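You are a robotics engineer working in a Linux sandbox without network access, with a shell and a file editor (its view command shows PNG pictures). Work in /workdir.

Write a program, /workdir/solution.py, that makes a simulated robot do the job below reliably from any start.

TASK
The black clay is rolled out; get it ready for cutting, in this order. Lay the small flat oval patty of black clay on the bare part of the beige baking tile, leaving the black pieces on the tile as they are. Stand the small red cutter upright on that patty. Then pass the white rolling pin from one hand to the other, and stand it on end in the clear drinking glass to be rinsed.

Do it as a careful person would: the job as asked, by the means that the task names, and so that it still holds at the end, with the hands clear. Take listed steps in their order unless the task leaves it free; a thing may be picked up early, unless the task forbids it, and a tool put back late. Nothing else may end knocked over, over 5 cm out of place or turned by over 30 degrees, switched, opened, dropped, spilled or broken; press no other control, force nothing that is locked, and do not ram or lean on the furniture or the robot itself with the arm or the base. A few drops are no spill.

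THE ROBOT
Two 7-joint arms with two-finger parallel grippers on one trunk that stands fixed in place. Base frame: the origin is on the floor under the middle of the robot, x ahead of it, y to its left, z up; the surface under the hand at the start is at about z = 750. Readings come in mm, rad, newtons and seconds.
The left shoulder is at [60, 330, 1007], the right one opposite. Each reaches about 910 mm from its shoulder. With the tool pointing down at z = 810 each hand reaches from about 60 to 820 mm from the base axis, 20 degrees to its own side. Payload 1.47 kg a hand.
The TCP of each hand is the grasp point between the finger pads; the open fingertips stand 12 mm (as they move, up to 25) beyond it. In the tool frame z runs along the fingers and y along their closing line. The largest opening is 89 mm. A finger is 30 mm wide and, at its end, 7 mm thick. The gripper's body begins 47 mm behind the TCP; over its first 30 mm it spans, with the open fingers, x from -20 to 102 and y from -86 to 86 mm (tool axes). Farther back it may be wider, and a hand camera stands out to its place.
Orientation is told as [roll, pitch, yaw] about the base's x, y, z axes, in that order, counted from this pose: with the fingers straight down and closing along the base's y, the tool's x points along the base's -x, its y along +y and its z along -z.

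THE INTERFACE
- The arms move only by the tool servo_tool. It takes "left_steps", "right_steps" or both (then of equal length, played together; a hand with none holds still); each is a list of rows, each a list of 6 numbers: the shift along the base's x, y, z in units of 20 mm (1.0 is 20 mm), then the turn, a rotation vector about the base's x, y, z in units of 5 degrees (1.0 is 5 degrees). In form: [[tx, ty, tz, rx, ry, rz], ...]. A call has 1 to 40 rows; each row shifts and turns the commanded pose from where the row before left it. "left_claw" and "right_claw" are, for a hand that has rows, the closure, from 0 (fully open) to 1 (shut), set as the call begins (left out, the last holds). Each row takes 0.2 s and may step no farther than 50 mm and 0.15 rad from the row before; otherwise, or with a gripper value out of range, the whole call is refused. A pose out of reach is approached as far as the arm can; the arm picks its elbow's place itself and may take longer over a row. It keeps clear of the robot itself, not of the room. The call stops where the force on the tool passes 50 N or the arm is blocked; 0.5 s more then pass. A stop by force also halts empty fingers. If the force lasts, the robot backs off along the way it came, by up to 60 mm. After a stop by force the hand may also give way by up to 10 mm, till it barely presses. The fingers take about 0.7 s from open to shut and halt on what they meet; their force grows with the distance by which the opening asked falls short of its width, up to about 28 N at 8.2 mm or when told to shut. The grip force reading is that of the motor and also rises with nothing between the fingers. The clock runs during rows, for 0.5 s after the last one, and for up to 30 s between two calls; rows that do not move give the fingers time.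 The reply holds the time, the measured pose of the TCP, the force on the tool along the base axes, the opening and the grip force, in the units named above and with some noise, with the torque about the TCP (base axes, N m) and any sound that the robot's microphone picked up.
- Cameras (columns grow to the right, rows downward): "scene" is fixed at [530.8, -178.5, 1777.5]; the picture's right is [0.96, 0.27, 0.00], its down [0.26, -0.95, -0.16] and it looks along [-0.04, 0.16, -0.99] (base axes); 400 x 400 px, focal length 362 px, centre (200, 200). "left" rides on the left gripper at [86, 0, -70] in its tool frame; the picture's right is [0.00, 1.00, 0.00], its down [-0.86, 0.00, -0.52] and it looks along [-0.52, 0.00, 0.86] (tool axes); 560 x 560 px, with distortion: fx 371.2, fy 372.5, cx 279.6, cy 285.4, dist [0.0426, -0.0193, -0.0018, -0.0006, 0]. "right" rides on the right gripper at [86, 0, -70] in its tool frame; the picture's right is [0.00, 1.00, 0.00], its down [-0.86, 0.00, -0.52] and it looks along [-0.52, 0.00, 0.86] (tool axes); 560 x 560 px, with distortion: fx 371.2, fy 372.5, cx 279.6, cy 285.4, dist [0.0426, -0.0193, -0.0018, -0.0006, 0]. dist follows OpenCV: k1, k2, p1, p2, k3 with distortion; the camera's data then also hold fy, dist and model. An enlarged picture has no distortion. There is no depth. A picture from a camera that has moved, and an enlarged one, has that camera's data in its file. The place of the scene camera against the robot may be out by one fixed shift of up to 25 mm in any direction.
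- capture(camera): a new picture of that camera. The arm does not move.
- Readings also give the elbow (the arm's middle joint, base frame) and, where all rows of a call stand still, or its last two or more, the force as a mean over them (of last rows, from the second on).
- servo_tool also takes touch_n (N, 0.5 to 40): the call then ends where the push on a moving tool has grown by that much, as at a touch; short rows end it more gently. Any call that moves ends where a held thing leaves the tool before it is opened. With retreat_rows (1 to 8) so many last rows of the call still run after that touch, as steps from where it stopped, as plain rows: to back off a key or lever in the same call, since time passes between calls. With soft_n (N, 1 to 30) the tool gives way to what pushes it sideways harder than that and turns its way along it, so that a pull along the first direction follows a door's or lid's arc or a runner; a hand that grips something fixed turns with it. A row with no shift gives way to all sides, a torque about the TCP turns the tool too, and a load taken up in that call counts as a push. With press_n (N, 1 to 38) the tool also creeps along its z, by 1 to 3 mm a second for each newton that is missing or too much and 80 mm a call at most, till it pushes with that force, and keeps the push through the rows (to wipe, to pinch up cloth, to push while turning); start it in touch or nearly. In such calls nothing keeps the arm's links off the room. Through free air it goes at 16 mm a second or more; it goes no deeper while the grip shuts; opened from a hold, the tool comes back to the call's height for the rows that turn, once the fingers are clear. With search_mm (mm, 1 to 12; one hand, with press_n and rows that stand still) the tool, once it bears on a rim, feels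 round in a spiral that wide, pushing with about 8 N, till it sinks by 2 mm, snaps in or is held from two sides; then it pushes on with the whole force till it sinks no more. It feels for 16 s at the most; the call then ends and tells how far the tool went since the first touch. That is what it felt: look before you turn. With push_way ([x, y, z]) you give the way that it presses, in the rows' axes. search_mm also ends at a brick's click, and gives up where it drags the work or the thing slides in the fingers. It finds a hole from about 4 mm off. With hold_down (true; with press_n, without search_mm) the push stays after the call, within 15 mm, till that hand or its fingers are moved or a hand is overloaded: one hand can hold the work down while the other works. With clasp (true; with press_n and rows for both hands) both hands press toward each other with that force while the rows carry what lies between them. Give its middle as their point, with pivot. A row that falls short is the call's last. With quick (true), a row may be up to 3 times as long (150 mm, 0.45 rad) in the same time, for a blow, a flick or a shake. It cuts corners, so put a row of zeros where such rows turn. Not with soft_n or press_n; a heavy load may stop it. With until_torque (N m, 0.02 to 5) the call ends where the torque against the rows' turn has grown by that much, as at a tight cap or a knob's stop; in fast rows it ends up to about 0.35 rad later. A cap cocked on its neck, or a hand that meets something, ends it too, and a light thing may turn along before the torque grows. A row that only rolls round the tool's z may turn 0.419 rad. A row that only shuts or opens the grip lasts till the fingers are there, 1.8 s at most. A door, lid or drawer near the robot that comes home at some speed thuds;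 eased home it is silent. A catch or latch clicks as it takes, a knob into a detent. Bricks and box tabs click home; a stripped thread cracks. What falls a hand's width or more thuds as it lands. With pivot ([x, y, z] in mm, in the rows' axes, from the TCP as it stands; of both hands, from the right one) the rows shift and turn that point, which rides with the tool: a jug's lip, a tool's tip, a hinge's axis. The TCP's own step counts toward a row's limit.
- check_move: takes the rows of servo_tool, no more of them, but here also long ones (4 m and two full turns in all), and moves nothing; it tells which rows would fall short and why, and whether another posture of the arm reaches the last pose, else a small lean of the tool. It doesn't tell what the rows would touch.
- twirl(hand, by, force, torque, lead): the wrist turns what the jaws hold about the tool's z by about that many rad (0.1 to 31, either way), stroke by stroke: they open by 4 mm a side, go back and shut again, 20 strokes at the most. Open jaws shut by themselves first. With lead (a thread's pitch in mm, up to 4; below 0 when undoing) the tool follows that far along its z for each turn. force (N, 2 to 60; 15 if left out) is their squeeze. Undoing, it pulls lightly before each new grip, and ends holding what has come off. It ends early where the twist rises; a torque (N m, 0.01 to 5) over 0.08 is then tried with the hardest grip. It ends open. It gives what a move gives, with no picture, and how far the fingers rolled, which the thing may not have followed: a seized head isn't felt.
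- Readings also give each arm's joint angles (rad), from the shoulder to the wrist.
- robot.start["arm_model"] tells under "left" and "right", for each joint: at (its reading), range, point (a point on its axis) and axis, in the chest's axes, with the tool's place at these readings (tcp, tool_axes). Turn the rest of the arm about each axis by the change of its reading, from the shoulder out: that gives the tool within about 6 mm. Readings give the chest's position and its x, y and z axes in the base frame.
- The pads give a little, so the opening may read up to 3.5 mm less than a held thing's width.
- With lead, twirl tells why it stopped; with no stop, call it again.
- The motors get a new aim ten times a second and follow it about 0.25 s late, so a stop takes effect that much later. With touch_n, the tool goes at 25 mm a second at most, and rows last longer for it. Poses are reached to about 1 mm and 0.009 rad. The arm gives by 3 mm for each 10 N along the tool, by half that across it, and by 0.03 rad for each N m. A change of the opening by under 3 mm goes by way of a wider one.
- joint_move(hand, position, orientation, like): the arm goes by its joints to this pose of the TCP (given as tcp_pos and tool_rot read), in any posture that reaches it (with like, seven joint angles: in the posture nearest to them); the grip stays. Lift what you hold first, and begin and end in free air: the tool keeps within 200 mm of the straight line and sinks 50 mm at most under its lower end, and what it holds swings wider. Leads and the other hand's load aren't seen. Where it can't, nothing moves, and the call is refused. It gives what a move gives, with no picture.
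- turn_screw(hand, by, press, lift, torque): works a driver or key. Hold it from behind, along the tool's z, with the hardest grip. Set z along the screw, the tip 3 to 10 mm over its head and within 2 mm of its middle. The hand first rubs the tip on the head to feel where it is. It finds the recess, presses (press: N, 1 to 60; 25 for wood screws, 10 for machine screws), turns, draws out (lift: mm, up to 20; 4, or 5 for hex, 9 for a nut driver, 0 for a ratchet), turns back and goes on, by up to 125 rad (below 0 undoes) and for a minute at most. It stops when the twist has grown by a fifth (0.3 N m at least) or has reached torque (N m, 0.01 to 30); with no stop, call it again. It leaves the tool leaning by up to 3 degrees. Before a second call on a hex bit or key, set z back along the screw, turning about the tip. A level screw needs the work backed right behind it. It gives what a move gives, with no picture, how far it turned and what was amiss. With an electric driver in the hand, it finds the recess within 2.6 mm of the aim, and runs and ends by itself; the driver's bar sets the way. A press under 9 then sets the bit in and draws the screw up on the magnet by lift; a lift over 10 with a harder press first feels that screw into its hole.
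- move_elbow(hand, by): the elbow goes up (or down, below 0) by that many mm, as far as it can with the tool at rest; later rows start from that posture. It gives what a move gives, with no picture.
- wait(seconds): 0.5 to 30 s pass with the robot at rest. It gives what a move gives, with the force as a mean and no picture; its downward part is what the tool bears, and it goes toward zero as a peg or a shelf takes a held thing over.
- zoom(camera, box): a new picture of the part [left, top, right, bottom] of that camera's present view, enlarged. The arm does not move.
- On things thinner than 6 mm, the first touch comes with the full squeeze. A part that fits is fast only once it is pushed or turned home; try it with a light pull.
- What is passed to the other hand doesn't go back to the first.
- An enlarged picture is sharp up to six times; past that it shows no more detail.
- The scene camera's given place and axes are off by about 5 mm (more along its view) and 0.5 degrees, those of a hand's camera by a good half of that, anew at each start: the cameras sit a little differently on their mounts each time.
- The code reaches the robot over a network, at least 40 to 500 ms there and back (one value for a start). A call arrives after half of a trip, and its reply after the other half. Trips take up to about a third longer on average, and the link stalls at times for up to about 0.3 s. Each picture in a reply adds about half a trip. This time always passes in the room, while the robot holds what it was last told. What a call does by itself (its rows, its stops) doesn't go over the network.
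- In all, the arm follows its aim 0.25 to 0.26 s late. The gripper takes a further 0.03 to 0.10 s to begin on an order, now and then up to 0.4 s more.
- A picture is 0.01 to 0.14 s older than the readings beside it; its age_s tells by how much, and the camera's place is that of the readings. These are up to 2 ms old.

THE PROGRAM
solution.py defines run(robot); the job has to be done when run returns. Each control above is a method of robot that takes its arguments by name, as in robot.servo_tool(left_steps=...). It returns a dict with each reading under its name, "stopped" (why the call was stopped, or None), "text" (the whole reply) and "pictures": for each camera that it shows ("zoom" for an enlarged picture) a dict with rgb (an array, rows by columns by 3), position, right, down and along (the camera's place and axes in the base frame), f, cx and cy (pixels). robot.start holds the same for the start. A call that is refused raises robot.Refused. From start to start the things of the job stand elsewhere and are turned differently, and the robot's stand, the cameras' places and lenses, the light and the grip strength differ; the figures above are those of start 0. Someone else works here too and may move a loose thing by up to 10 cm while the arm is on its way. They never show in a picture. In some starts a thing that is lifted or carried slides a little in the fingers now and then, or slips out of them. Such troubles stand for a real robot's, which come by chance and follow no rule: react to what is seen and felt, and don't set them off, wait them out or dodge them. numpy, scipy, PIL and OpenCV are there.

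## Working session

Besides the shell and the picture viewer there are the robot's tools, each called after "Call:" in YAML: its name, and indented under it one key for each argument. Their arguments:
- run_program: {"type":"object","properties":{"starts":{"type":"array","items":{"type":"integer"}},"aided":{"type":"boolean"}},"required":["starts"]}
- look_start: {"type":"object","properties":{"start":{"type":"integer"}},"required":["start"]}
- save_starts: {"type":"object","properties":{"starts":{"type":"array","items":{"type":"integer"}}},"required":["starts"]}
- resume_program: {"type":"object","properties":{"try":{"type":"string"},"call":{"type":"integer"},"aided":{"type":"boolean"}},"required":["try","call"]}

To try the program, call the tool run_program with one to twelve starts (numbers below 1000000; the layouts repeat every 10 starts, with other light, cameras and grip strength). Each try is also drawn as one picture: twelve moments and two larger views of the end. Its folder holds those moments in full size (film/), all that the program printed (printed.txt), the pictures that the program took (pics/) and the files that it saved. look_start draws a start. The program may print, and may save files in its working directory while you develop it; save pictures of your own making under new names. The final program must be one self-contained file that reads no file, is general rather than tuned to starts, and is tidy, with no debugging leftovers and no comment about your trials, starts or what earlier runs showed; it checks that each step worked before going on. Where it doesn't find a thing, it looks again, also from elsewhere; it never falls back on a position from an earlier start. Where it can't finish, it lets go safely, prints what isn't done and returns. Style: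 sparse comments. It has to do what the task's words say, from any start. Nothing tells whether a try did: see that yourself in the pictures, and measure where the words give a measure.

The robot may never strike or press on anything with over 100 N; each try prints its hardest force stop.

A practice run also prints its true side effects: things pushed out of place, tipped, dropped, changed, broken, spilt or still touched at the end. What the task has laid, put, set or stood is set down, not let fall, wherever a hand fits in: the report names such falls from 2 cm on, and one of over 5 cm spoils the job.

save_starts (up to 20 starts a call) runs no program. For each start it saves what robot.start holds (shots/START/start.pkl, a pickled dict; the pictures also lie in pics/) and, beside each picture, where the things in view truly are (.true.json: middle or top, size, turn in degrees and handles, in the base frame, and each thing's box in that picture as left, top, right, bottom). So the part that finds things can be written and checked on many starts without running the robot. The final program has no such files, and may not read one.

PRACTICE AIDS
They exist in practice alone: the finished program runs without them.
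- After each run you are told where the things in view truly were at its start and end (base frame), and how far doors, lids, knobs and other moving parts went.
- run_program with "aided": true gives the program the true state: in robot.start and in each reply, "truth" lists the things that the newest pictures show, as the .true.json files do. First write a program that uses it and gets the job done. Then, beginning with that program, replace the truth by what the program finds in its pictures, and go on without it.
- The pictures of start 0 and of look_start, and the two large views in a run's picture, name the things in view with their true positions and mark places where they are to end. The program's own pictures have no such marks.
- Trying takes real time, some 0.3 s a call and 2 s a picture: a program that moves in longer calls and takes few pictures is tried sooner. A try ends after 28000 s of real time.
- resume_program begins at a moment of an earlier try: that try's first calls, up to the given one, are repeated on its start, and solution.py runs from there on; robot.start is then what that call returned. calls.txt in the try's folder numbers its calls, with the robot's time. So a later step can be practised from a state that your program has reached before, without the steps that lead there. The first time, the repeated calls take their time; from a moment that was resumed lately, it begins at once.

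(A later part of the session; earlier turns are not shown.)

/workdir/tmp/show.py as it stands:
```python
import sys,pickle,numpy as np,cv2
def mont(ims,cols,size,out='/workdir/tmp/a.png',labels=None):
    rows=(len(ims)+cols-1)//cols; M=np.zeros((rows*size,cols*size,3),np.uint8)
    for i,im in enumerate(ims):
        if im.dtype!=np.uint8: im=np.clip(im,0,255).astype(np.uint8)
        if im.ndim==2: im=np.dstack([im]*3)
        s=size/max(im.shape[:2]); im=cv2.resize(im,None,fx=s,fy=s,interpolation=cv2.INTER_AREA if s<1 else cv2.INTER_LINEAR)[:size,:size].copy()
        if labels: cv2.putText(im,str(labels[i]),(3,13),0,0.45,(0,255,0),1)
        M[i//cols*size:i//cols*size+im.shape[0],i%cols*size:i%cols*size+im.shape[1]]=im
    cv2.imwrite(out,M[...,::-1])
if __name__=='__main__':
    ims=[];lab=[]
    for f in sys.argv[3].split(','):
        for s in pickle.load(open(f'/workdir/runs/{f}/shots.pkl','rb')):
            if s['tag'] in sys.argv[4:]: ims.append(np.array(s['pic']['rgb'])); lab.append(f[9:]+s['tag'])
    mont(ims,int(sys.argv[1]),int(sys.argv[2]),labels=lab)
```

Call:
run_program:
  starts: [100,101,102,103,104,105,106,107,108,109]

```text
start 100: the program ran to its end; ended at 251 s after 168 calls; force stops 0; side effects: none; picture: runs/031_start100/film.png
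truly, at the start (base frame, mm): black clay patty middle [396.0, -257.0, 753.0]; baking tile top [437.0, -145.0, 756.0], turned -90.0 degrees; red dot cutter middle [524.0, -243.0, 756.0], turned -90.0 degrees; rolling pin middle [480.0, -320.0, 764.0], turned -90.0 degrees; rinse glass middle [690.0, 120.0, 797.0], turned -179.0 degrees; oval steel scraper middle [395.0, -301.0, 752.0], turned 8.0 degrees; daisy charm middle [356.0, -26.0, 758.0], turned -90.0 degrees; daisy charm middle [341.0, -37.0, 758.0], turned -90.0 degrees; daisy charm middle [374.0, -26.0, 758.0], turned -90.0 degrees; daisy charm middle [357.0, -44.0, 758.0], turned -90.0 degrees; daisy charm middle [391.0, -23.0, 758.0], turned -90.0 degrees; daisy charm middle [342.0, -55.0, 758.0], turned -90.0 degrees; daisy charm middle [375.0, -44.0, 758.0], turned -90.0 degrees; daisy charm middle [358.0, -61.0, 758.0], turned -90.0 degrees; daisy charm middle [392.0, -40.0, 758.0], turned -90.0 degrees; two-flower charm middle [409.0, -29.0, 758.0], turned -160.0 degrees
truly, at the end (base frame, mm): black clay patty middle [441.0, -150.0, 759.0]; baking tile top [437.0, -145.0, 756.0], turned -90.0 degrees; red dot cutter middle [441.0, -150.0, 769.0], turned 10.0 degrees; rolling pin middle [690.0, 126.0, 876.0], turned -101.0 degrees; rinse glass middle [690.0, 120.0, 797.0], turned -179.0 degrees; dark purple clay offcut middle [586.0, -203.0, 775.0]; yellow dot cutter middle [531.0, -266.0, 756.0], turned -105.0 degrees; wrapped purple clay block middle [592.0, -211.0, 760.0], turned -86.0 degrees; oval steel scraper middle [395.0, -301.0, 752.0], turned 8.0 degrees; white clay offcut middle [540.0, -142.0, 754.0]; daisy charm middle [371.0, -129.0, 758.0], turned -90.0 degrees; baking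 tile middle [414.0, -111.0, 753.0], turned -90.0 degrees; two-flower charm middle [382.0, -114.0, 758.0], turned -150.0 degrees; plain black clay disc middle [470.0, -84.0, 758.0]; plain black clay disc middle [484.0, -84.0, 758.0]; white clay strip middle [537.0, -113.0, 752.0]
truly, parts that move: clay scale tare button slides from 0 (shut) to 2 (open) mm: -0 at the start, -0 to -0 on the way, -0 at the end
Done.

start 101: the program ran to its end; ended at 287 s after 164 calls; force stops 0; side effects: none; picture: runs/031_start101/film.png
truly, at the start (base frame, mm): black clay patty middle [496.0, -257.0, 753.0]; baking tile top [537.0, -145.0, 756.0], turned -90.0 degrees; red dot cutter middle [624.0, -243.0, 756.0], turned -90.0 degrees; rolling pin middle [581.0, -344.0, 764.0], turned 1.0 degrees; rinse glass middle [770.0, 130.0, 796.0], turned -90.0 degrees; daisy charm middle [456.0, -26.0, 758.0], turned -90.0 degrees; daisy charm middle [441.0, -37.0, 758.0], turned -90.0 degrees; daisy charm middle [474.0, -26.0, 758.0], turned -90.0 degrees; daisy charm middle [457.0, -44.0, 758.0], turned -90.0 degrees; daisy charm middle [442.0, -55.0, 758.0], turned -90.0 degrees; daisy charm middle [491.0, -23.0, 758.0], turned -90.0 degrees; daisy charm middle [475.0, -44.0, 758.0], turned -90.0 degrees; daisy charm middle [458.0, -61.0, 758.0], turned -90.0 degrees; daisy charm middle [492.0, -40.0, 758.0], turned -90.0 degrees; daisy charm middle [475.0, -62.0, 758.0], turned -90.0 degrees; daisy charm middle [449.0, -77.0, 758.0], turned -90.0 degrees
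truly, at the end (base frame, mm): black clay patty middle [540.0, -149.0, 759.0]; baking tile top [537.0, -145.0, 756.0], turned -90.0 degrees; red dot cutter middle [540.0, -150.0, 769.0], turned 10.0 degrees; rolling pin middle [770.0, 130.0, 874.0], turned 23.0 degrees; rinse glass middle [770.0, 130.0, 796.0], turned -90.0 degrees; oval steel scraper middle [495.0, -301.0, 752.0], turned 8.0 degrees; daisy charm middle [471.0, -129.0, 758.0], turned -90.0 degrees; two-flower charm middle [482.0, -114.0, 758.0], turned -150.0 degrees; daisy charm middle [464.0, -112.0, 758.0], turned -90.0 degrees; two-flower charm middle [490.0, -98.0, 758.0], turned -60.0 degrees; daisy charm middle [472.0, -95.0, 758.0], turned -90.0 degrees; daisy charm middle [455.0, -94.0, 758.0], turned -90.0 degrees; baking tile middle [514.0, -111.0, 753.0], turned -90.0 degrees; daisy charm middle [484.0, -80.0, 758.0], turned -90.0 degrees; daisy charm middle [467.0, -78.0, 758.0], turned -90.0 degrees; two-flower charm middle [501.0, -81.0, 758.0], turned -100.0 degrees
truly, parts that move: clay scale tare button slides from 0 (shut) to 2 (open) mm: -0 at the start, -0 to -0 on the way, -0 at the end; pliers handle turns from 0 (shut) to 14 (open) degrees: -0 at the start, -0 to -0 on the way, -0 at the end
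Done.

start 102: the program ran to its end; ended at 261 s after 167 calls; force stops 0; side effects: none; picture: runs/031_start102/film.png
truly, at the start (base frame, mm): black clay patty middle [396.0, -257.0, 753.0]; baking tile top [437.0, -145.0, 756.0], turned -90.0 degrees; red dot cutter middle [524.0, -243.0, 756.0], turned -90.0 degrees; rolling pin middle [480.0, -320.0, 764.0], turned -90.0 degrees; rinse glass middle [707.0, 321.0, 796.0], turned 5.0 degrees; oval steel scraper middle [395.0, -301.0, 752.0], turned 8.0 degrees; daisy charm middle [371.0, -129.0, 758.0], turned -90.0 degrees; two-flower charm middle [382.0, -114.0, 758.0], turned -150.0 degrees; daisy charm middle [364.0, -112.0, 758.0], turned -90.0 degrees; yellow dot cutter middle [531.0, -266.0, 756.0], turned -105.0 degrees; two-flower charm middle [390.0, -98.0, 758.0], turned -60.0 degrees; baking tile middle [414.0, -111.0, 753.0], turned -90.0 degrees; daisy charm middle [372.0, -95.0, 758.0], turned -90.0 degrees; daisy charm middle [355.0, -94.0, 758.0], turned -90.0 degrees; two-flower charm middle [401.0, -81.0, 758.0], turned -100.0 degrees; daisy charm middle [384.0, -80.0, 758.0], turned -90.0 degrees
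truly, at the end (base frame, mm): black clay patty middle [439.0, -150.0, 759.0]; baking tile top [437.0, -145.0, 756.0], turned -90.0 degrees; red dot cutter middle [440.0, -149.0, 769.0], turned 10.0 degrees; rolling pin middle [707.0, 322.0, 874.0], turned 5.0 degrees; rinse glass middle [707.0, 321.0, 796.0], turned 5.0 degrees; dark purple clay offcut middle [586.0, -203.0, 775.0]; yellow dot cutter middle [531.0, -266.0, 756.0], turned -105.0 degrees; wrapped purple clay block middle [592.0, -211.0, 760.0], turned -86.0 degrees; oval steel scraper middle [395.0, -301.0, 752.0], turned 8.0 degrees; white clay offcut middle [540.0, -141.0, 754.0]; daisy charm middle [371.0, -129.0, 758.0], turned -90.0 degrees; baking tile middle [414.0, -111.0, 753.0], turned -90.0 degrees; two-flower charm middle [382.0, -114.0, 758.0], turned -150.0 degrees; plain black clay disc middle [470.0, -84.0, 758.0]; plain black clay disc middle [484.0, -84.0, 758.0]; white clay strip middle [537.0, -113.0, 752.0]
truly, parts that move: clay scale tare button slides from 0 (shut) to 2 (open) mm: -0 at the start, -0 to -0 on the way, -0 at the end
Done.

start 103: the program ran to its end; ended at 250 s after 163 calls; force stops 0; side effects: none; picture: runs/031_start103/film.png
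truly, at the start (base frame, mm): black clay patty middle [446.0, -207.0, 753.0]; baking tile top [487.0, -95.0, 756.0], turned -90.0 degrees; red dot cutter middle [574.0, -193.0, 756.0], turned -90.0 degrees; rolling pin middle [476.0, -316.0, 764.0], turned 176.0 degrees; rinse glass middle [720.0, 180.0, 796.0], turned -90.0 degrees; daisy charm middle [391.0, 13.0, 758.0], turned -90.0 degrees; daisy charm middle [406.0, 25.0, 758.0], turned -90.0 degrees; daisy charm middle [407.0, 6.0, 758.0], turned -90.0 degrees; daisy charm middle [424.0, 24.0, 758.0], turned -90.0 degrees; daisy charm middle [392.0, -5.0, 758.0], turned -90.0 degrees; daisy charm middle [425.0, 6.0, 758.0], turned -90.0 degrees; daisy charm middle [408.0, -11.0, 758.0], turned -90.0 degrees; daisy charm middle [441.0, 27.0, 758.0], turned -90.0 degrees; daisy charm middle [425.0, -11.0, 758.0], turned -90.0 degrees; daisy charm middle [442.0, 10.0, 758.0], turned -90.0 degrees; daisy charm middle [399.0, -27.0, 758.0], turned -90.0 degrees
truly, at the end (base frame, mm): black clay patty middle [490.0, -99.0, 759.0]; baking tile top [487.0, -95.0, 756.0], turned -90.0 degrees; red dot cutter middle [489.0, -99.0, 769.0], turned 11.0 degrees; rolling pin middle [721.0, 180.0, 874.0], turned 2.0 degrees; rinse glass middle [720.0, 180.0, 796.0], turned -90.0 degrees; oval steel scraper middle [445.0, -251.0, 752.0], turned 8.0 degrees; yellow dot cutter middle [581.0, -216.0, 756.0], turned -105.0 degrees; dark purple clay offcut middle [636.0, -153.0, 775.0]; daisy charm middle [421.0, -79.0, 758.0], turned -90.0 degrees; two-flower charm middle [432.0, -64.0, 758.0], turned -150.0 degrees; daisy charm middle [414.0, -62.0, 758.0], turned -90.0 degrees; baking tile middle [464.0, -61.0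, 753.0], turned -90.0 degrees; wrapped purple clay block middle [642.0, -161.0, 760.0], turned -86.0 degrees; two-flower charm middle [440.0, -48.0, 758.0], turned -60.0 degrees; white clay offcut middle [590.0, -91.0, 754.0]; daisy charm middle [422.0, -45.0, 758.0], turned -90.0 degrees
truly, parts that move: clay scale tare button slides from 0 (shut) to 2 (open) mm: -0 at the start, -0 to -0 on the way, -0 at the end; pliers handle turns from 0 (shut) to 14 (open) degrees: -0 at the start, -0 to -0 on the way, -0 at the end
Done.

start 104: the program ran to its end; ended at 239 s after 169 calls; force stops 0; side effects: none; picture: runs/031_start104/film.png
truly, at the start (base frame, mm): black clay patty middle [396.0, -207.0, 753.0]; baking tile top [437.0, -95.0, 756.0], turned -90.0 degrees; red dot cutter middle [524.0, -193.0, 756.0], turned -90.0 degrees; rolling pin middle [475.0, -324.0, 764.0], turned -2.0 degrees; rinse glass middle [670.0, 180.0, 796.0], turned -90.0 degrees; oval steel scraper middle [395.0, -251.0, 752.0], turned 8.0 degrees; daisy charm middle [341.0, 13.0, 758.0], turned -90.0 degrees; daisy charm middle [356.0, 24.0, 758.0], turned -90.0 degrees; daisy charm middle [342.0, -5.0, 758.0], turned -90.0 degrees; daisy charm middle [357.0, 6.0, 758.0], turned -90.0 degrees; daisy charm middle [374.0, 24.0, 758.0], turned -90.0 degrees; daisy charm middle [358.0, -11.0, 758.0], turned -90.0 degrees; daisy charm middle [375.0, 6.0, 758.0], turned -90.0 degrees; daisy charm middle [391.0, 27.0, 758.0], turned -90.0 degrees; daisy charm middle [349.0, -27.0, 758.0], turned -90.0 degrees; daisy charm middle [375.0, -11.0, 758.0], turned -90.0 degrees
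truly, at the end (base frame, mm): black clay patty middle [439.0, -99.0, 759.0]; baking tile top [437.0, -95.0, 756.0], turned -90.0 degrees; red dot cutter middle [440.0, -99.0, 769.0], turned 10.0 degrees; rolling pin middle [670.0, 179.0, 874.0], turned -176.0 degrees; rinse glass middle [670.0, 180.0, 796.0], turned -90.0 degrees; yellow dot cutter middle [531.0, -216.0, 756.0], turned -105.0 degrees; dark purple clay offcut middle [586.0, -153.0, 775.0]; oval steel scraper middle [395.0, -251.0, 752.0], turned 8.0 degrees; lilac clay crumb middle [578.0, -260.0, 751.0], turned -90.0 degrees; wrapped purple clay block middle [592.0, -161.0, 760.0], turned -86.0 degrees; white clay offcut middle [540.0, -92.0, 754.0]; daisy charm middle [371.0, -79.0, 758.0], turned -90.0 degrees; resin brush middle [645.0, -270.0, 755.0], turned 88.0 degrees; orange ring cutter middle [562.0, -386.0, 755.0], turned -90.0 degrees; ball stylus middle [520.0, -403.0, 755.0], turned 41.0 degrees; baking tile middle [414.0, -61.0, 753.0], turned -90.0 degrees
truly, parts that move: clay scale tare button slides from 0 (shut) to 2 (open) mm: -0 at the start, -0 to -0 on the way, -0 at the end; UV lamp start key slides from 0 (shut) to 2 (open) mm: -0 at the start, -0 to -0 on the way, -0 at the end; pliers handle turns from 0 (shut) to 14 (open) degrees: -0 at the start, -0 to -0 on the way, -0 at the end
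Done.

start 105: the program ran to its end; ended at 249 s after 163 calls; force stops 0; side effects: none; picture: runs/031_start105/film.png
truly, at the start (base frame, mm): black clay patty middle [496.0, -207.0, 753.0]; baking tile top [537.0, -95.0, 756.0], turned -90.0 degrees; red dot cutter middle [624.0, -193.0, 756.0], turned -90.0 degrees; rolling pin middle [513.0, -306.0, 764.0], turned 178.0 degrees; rinse glass middle [770.0, 180.0, 796.0], turned -90.0 degrees; daisy charm middle [456.0, 24.0, 758.0], turned -90.0 degrees; daisy charm middle [474.0, 24.0, 758.0], turned -90.0 degrees; daisy charm middle [491.0, 27.0, 758.0], turned -90.0 degrees; daisy charm middle [441.0, 13.0, 758.0], turned -90.0 degrees; daisy charm middle [457.0, 6.0, 758.0], turned -90.0 degrees; two-flower charm middle [509.0, 21.0, 758.0], turned -160.0 degrees; daisy charm middle [475.0, 6.0, 758.0], turned -90.0 degrees; daisy charm middle [492.0, 10.0, 758.0], turned -90.0 degrees; daisy charm middle [442.0, -5.0, 758.0], turned -90.0 degrees; daisy charm middle [458.0, -11.0, 758.0], turned -90.0 degrees; two-flower charm middle [511.0, 2.0, 758.0], turned -80.0 degrees
truly, at the end (base frame, mm): black clay patty middle [540.0, -99.0, 759.0]; baking tile top [537.0, -95.0, 756.0], turned -90.0 degrees; red dot cutter middle [540.0, -99.0, 769.0], turned 10.0 degrees; rolling pin middle [770.0, 180.0, 874.0], turned 51.0 degrees; rinse glass middle [770.0, 180.0, 796.0], turned -90.0 degrees; oval steel scraper middle [495.0, -251.0, 752.0], turned 8.0 degrees; daisy charm middle [471.0, -79.0, 758.0], turned -90.0 degrees; yellow dot cutter middle [631.0, -216.0, 756.0], turned -105.0 degrees; two-flower charm middle [482.0, -64.0, 758.0], turned -150.0 degrees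; daisy charm middle [464.0, -62.0, 758.0], turned -90.0 degrees; two-flower charm middle [490.0, -48.0, 758.0], turned -60.0 degrees; baking tile middle [514.0, -61.0, 753.0], turned -90.0 degrees; daisy charm middle [472.0, -45.0, 758.0], turned -90.0 degrees; daisy charm middle [455.0, -44.0, 758.0], turned -90.0 degrees; daisy charm middle [484.0, -30.0, 758.0], turned -90.0 degrees; two-flower charm middle [501.0, -31.0, 758.0], turned -100.0 degrees
truly, parts that move: clay scale tare button slides from 0 (shut) to 2 (open) mm: -0 at the start, -0 to -0 on the way, -0 at the end; pliers handle turns from 0 (shut) to 14 (open) degrees: -0 at the start, -0 to -0 on the way, -0 at the end
Done.

start 106: the program ran to its end; ended at 259 s after 166 calls; force stops 0; side effects: none; picture: runs/031_start106/film.png
truly, at the start (base frame, mm): black clay patty middle [396.0, -207.0, 753.0]; baking tile top [437.0, -95.0, 756.0], turned -90.0 degrees; red dot cutter middle [524.0, -193.0, 756.0], turned -90.0 degrees; rolling pin middle [430.0, -307.0, 764.0], turned -5.0 degrees; rinse glass middle [704.0, 373.0, 796.0], turned 178.0 degrees; daisy charm middle [391.0, 27.0, 758.0], turned -90.0 degrees; daisy charm middle [374.0, 24.0, 758.0], turned -90.0 degrees; daisy charm middle [356.0, 25.0, 758.0], turned -90.0 degrees; two-flower charm middle [409.0, 21.0, 758.0], turned -160.0 degrees; daisy charm middle [392.0, 10.0, 758.0], turned -90.0 degrees; daisy charm middle [375.0, 6.0, 758.0], turned -90.0 degrees; daisy charm middle [341.0, 13.0, 758.0], turned -90.0 degrees; daisy charm middle [357.0, 6.0, 758.0], turned -90.0 degrees; plain black clay disc middle [433.0, 15.0, 758.0]; two-flower charm middle [411.0, 3.0, 758.0],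 turned -80.0 degrees; plain black clay disc middle [456.0, 30.0, 758.0]
truly, at the end (base frame, mm): black clay patty middle [440.0, -98.0, 759.0]; baking tile top [437.0, -95.0, 756.0], turned -90.0 degrees; red dot cutter middle [439.0, -98.0, 769.0], turned 11.0 degrees; rolling pin middle [705.0, 373.0, 874.0], turned -35.0 degrees; rinse glass middle [704.0, 373.0, 796.0], turned 178.0 degrees; yellow dot cutter middle [531.0, -216.0, 756.0], turned -105.0 degrees; dark purple clay offcut middle [586.0, -153.0, 775.0]; oval steel scraper middle [395.0, -251.0, 752.0], turned 8.0 degrees; lilac clay crumb middle [578.0, -260.0, 751.0], turned -90.0 degrees; wrapped purple clay block middle [592.0, -161.0, 760.0], turned -86.0 degrees; white clay offcut middle [540.0, -91.0, 754.0]; daisy charm middle [371.0, -79.0, 758.0], turned -90.0 degrees; resin brush middle [645.0, -270.0, 755.0], turned 88.0 degrees; orange ring cutter middle [562.0, -386.0, 755.0], turned -90.0 degrees; baking tile middle [414.0, -61.0, 753.0], turned -90.0 degrees; ball stylus middle [520.0, -403.0, 755.0], turned 41.0 degrees
truly, parts that move: clay scale tare button slides from 0 (shut) to 2 (open) mm: -0 at the start, -0 to -0 on the way, -0 at the end; UV lamp start key slides from 0 (shut) to 2 (open) mm: -0 at the start, -0 to -0 on the way, -0 at the end; pliers handle turns from 0 (shut) to 14 (open) degrees: -0 at the start, -0 to -0 on the way, -0 at the end
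Done.

start 107: the program ran to its end; ended at 230 s after 162 calls; force stops 0; side effects: none; picture: runs/031_start107/film.png
truly, at the start (base frame, mm): black clay patty middle [496.0, -257.0, 753.0]; baking tile top [537.0, -145.0, 756.0], turned -90.0 degrees; red dot cutter middle [624.0, -243.0, 756.0], turned -90.0 degrees; rolling pin middle [580.0, -320.0, 764.0], turned -90.0 degrees; rinse glass middle [808.0, 326.0, 796.0], turned -10.0 degrees; daisy charm middle [441.0, -37.0, 758.0], turned -90.0 degrees; daisy charm middle [456.0, -25.0, 758.0], turned -90.0 degrees; oval steel scraper middle [495.0, -301.0, 752.0], turned 8.0 degrees; daisy charm middle [474.0, -26.0, 758.0], turned -90.0 degrees; daisy charm middle [457.0, -44.0, 758.0], turned -90.0 degrees; daisy charm middle [442.0, -55.0, 758.0], turned -90.0 degrees; daisy charm middle [491.0, -23.0, 758.0], turned -90.0 degrees; daisy charm middle [475.0, -44.0, 758.0], turned -90.0 degrees; daisy charm middle [458.0, -61.0, 758.0], turned -90.0 degrees; daisy charm middle [492.0, -40.0, 758.0], turned -90.0 degrees; daisy charm middle [449.0, -77.0, 758.0], turned -90.0 degrees
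truly, at the end (base frame, mm): black clay patty middle [540.0, -149.0, 759.0]; baking tile top [537.0, -145.0, 756.0], turned -90.0 degrees; red dot cutter middle [538.0, -150.0, 769.0], turned 10.0 degrees; rolling pin middle [808.0, 327.0, 874.0], turned 3.0 degrees; rinse glass middle [808.0, 326.0, 796.0], turned -10.0 degrees; oval steel scraper middle [495.0, -301.0, 752.0], turned 8.0 degrees; daisy charm middle [471.0, -129.0, 758.0], turned -90.0 degrees; two-flower charm middle [482.0, -114.0, 758.0], turned -150.0 degrees; daisy charm middle [464.0, -112.0, 758.0], turned -90.0 degrees; two-flower charm middle [490.0, -98.0, 758.0], turned -60.0 degrees; daisy charm middle [472.0, -95.0, 758.0], turned -90.0 degrees; daisy charm middle [455.0, -94.0, 758.0], turned -90.0 degrees; baking tile middle [514.0, -111.0, 753.0], turned -90.0 degrees; daisy charm middle [484.0, -80.0, 758.0], turned -90.0 degrees; daisy charm middle [467.0, -78.0, 758.0], turned -90.0 degrees; two-flower charm middle [501.0, -81.0, 758.0], turned -100.0 degrees
truly, parts that move: clay scale tare button slides from 0 (shut) to 2 (open) mm: -0 at the start, -0 to -0 on the way, -0 at the end
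Done.

start 108: the program ran to its end; ended at 243 s after 165 calls; force stops 0; side effects: none; picture: runs/031_start108/film.png
truly, at the start (base frame, mm): black clay patty middle [446.0, -257.0, 753.0]; baking tile top [487.0, -145.0, 756.0], turned -90.0 degrees; red dot cutter middle [574.0, -243.0, 756.0], turned -90.0 degrees; rolling pin middle [468.0, -343.0, 764.0], turned -180.0 degrees; rinse glass middle [720.0, 130.0, 796.0], turned -90.0 degrees; ball stylus middle [570.0, -453.0, 755.0], turned 41.0 degrees; oval steel scraper middle [445.0, -301.0, 752.0], turned 8.0 degrees; orange ring cutter middle [612.0, -436.0, 755.0], turned -90.0 degrees; needle tool middle [606.0, -454.0, 754.0], turned 25.0 degrees; chain-nose pliers middle [636.0, -490.0, 756.0], turned -90.0 degrees; yellow dot cutter middle [581.0, -266.0, 756.0], turned -105.0 degrees; pliers handle middle [634.0, -522.0, 756.0], turned to -0.0 degrees (shut 0.0, open 14.0); daisy charm middle [406.0, -25.0, 758.0], turned -90.0 degrees; daisy charm middle [391.0, -37.0, 758.0], turned -90.0 degrees; daisy charm middle [424.0, -26.0, 758.0], turned -90.0 degrees; daisy charm middle [407.0, -44.0, 758.0], turned -90.0 degrees
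truly, at the end (base frame, mm): black clay patty middle [489.0, -150.0, 759.0]; baking tile top [487.0, -145.0, 756.0], turned -90.0 degrees; red dot cutter middle [488.0, -151.0, 769.0], turned 11.0 degrees; rolling pin middle [720.0, 129.0, 874.0], turned -175.0 degrees; rinse glass middle [720.0, 130.0, 796.0], turned -90.0 degrees; oval steel scraper middle [445.0, -301.0, 752.0], turned 8.0 degrees; daisy charm middle [421.0, -129.0, 758.0], turned -90.0 degrees; yellow dot cutter middle [581.0, -266.0, 756.0], turned -105.0 degrees; two-flower charm middle [432.0, -114.0, 758.0], turned -150.0 degrees; daisy charm middle [414.0, -112.0, 758.0], turned -90.0 degrees; baking tile middle [464.0, -111.0, 753.0], turned -90.0 degrees; two-flower charm middle [440.0, -98.0, 758.0], turned -60.0 degrees; dark purple clay offcut middle [636.0, -203.0, 775.0]; daisy charm middle [422.0, -95.0, 758.0], turned -90.0 degrees; two-flower charm middle [451.0, -81.0, 758.0], turned -100.0 degrees; daisy charm middle [405.0, -94.0, 758.0], turned -90.0 degrees
truly, parts that move: pliers handle turns from 0 (shut) to 14 (open) degrees: -0 at the start, -0 to -0 on the way, -0 at the end; clay scale tare button slides from 0 (shut) to 2 (open) mm: -0 at the start, -0 to -0 on the way, -0 at the end
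Done.

start 109: the program ran to its end; ended at 240 s after 169 calls; force stops 0; side effects: none; picture: runs/031_start109/film.png
truly, at the start (base frame, mm): black clay patty middle [496.0, -257.0, 753.0]; baking tile top [537.0, -145.0, 756.0], turned -90.0 degrees; red dot cutter middle [624.0, -243.0, 756.0], turned -90.0 degrees; rolling pin middle [580.0, -320.0, 764.0], turned -90.0 degrees; rinse glass middle [771.0, 119.0, 797.0], turned 178.0 degrees; daisy charm middle [441.0, -37.0, 758.0], turned -90.0 degrees; daisy charm middle [456.0, -26.0, 758.0], turned -90.0 degrees; daisy charm middle [474.0, -26.0, 758.0], turned -90.0 degrees; daisy charm middle [457.0, -44.0, 758.0], turned -90.0 degrees; daisy charm middle [442.0, -55.0, 758.0], turned -90.0 degrees; daisy charm middle [491.0, -23.0, 758.0], turned -90.0 degrees; daisy charm middle [475.0, -44.0, 758.0], turned -90.0 degrees; daisy charm middle [458.0, -61.0, 758.0], turned -90.0 degrees; daisy charm middle [492.0, -40.0, 758.0], turned -90.0 degrees; daisy charm middle [449.0, -77.0, 758.0], turned -90.0 degrees; daisy charm middle [475.0, -62.0, 758.0], turned -90.0 degrees
truly, at the end (base frame, mm): black clay patty middle [539.0, -149.0, 759.0]; baking tile top [537.0, -145.0, 756.0], turned -90.0 degrees; red dot cutter middle [540.0, -149.0, 769.0], turned 11.0 degrees; rolling pin middle [770.0, 127.0, 876.0], turned -81.0 degrees; rinse glass middle [771.0, 118.0, 797.0], turned 178.0 degrees; oval steel scraper middle [495.0, -301.0, 752.0], turned 8.0 degrees; daisy charm middle [471.0, -129.0, 758.0], turned -90.0 degrees; two-flower charm middle [482.0, -114.0, 758.0], turned -150.0 degrees; daisy charm middle [464.0, -112.0, 758.0], turned -90.0 degrees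; two-flower charm middle [490.0, -98.0, 758.0], turned -60.0 degrees; daisy charm middle [472.0, -95.0, 758.0], turned -90.0 degrees; daisy charm middle [455.0, -94.0, 758.0], turned -90.0 degrees; baking tile middle [514.0, -111.0, 753.0], turned -90.0 degrees; daisy charm middle [484.0, -80.0, 758.0], turned -90.0 degrees; daisy charm middle [467.0, -78.0, 758.0], turned -90.0 degrees; two-flower charm middle [501.0, -81.0, 758.0], turned -100.0 degrees
truly, parts that move: clay scale tare button slides from 0 (shut) to 2 (open) mm: -0 at the start, -0 to -0 on the way, -0 at the end
Done.
```

```bash
cd /workdir && ls runs/031_start100/pics | grep png | tail -8 && cat runs/031_start10*/printed.txt | sort | uniq -c && cd tmp && python3 - <<'E'
import glob,numpy as np
from PIL import Image
from show import mont
ims=[];lab=[]
for kind in ('zoom','left'):
    for s in range(100,110):
        f=sorted(glob.glob(f'/workdir/runs/031_start{s}/pics/*{kind}*.png'))[-1]
        a=np.array(Image.open(f).convert('RGB')).astype(float)
        if kind=='left': a=a[110:470,100:460]
        ims.append((a/255)**0.75*255); lab.append(s)
mont(ims,5,260,labels=lab)
E
```

```text
157_left.png
171_left.png
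175_left.png
185_right.png
187_right.png
190_zoom.png
193_zoom.png
197_left.png
     10 Done.
```

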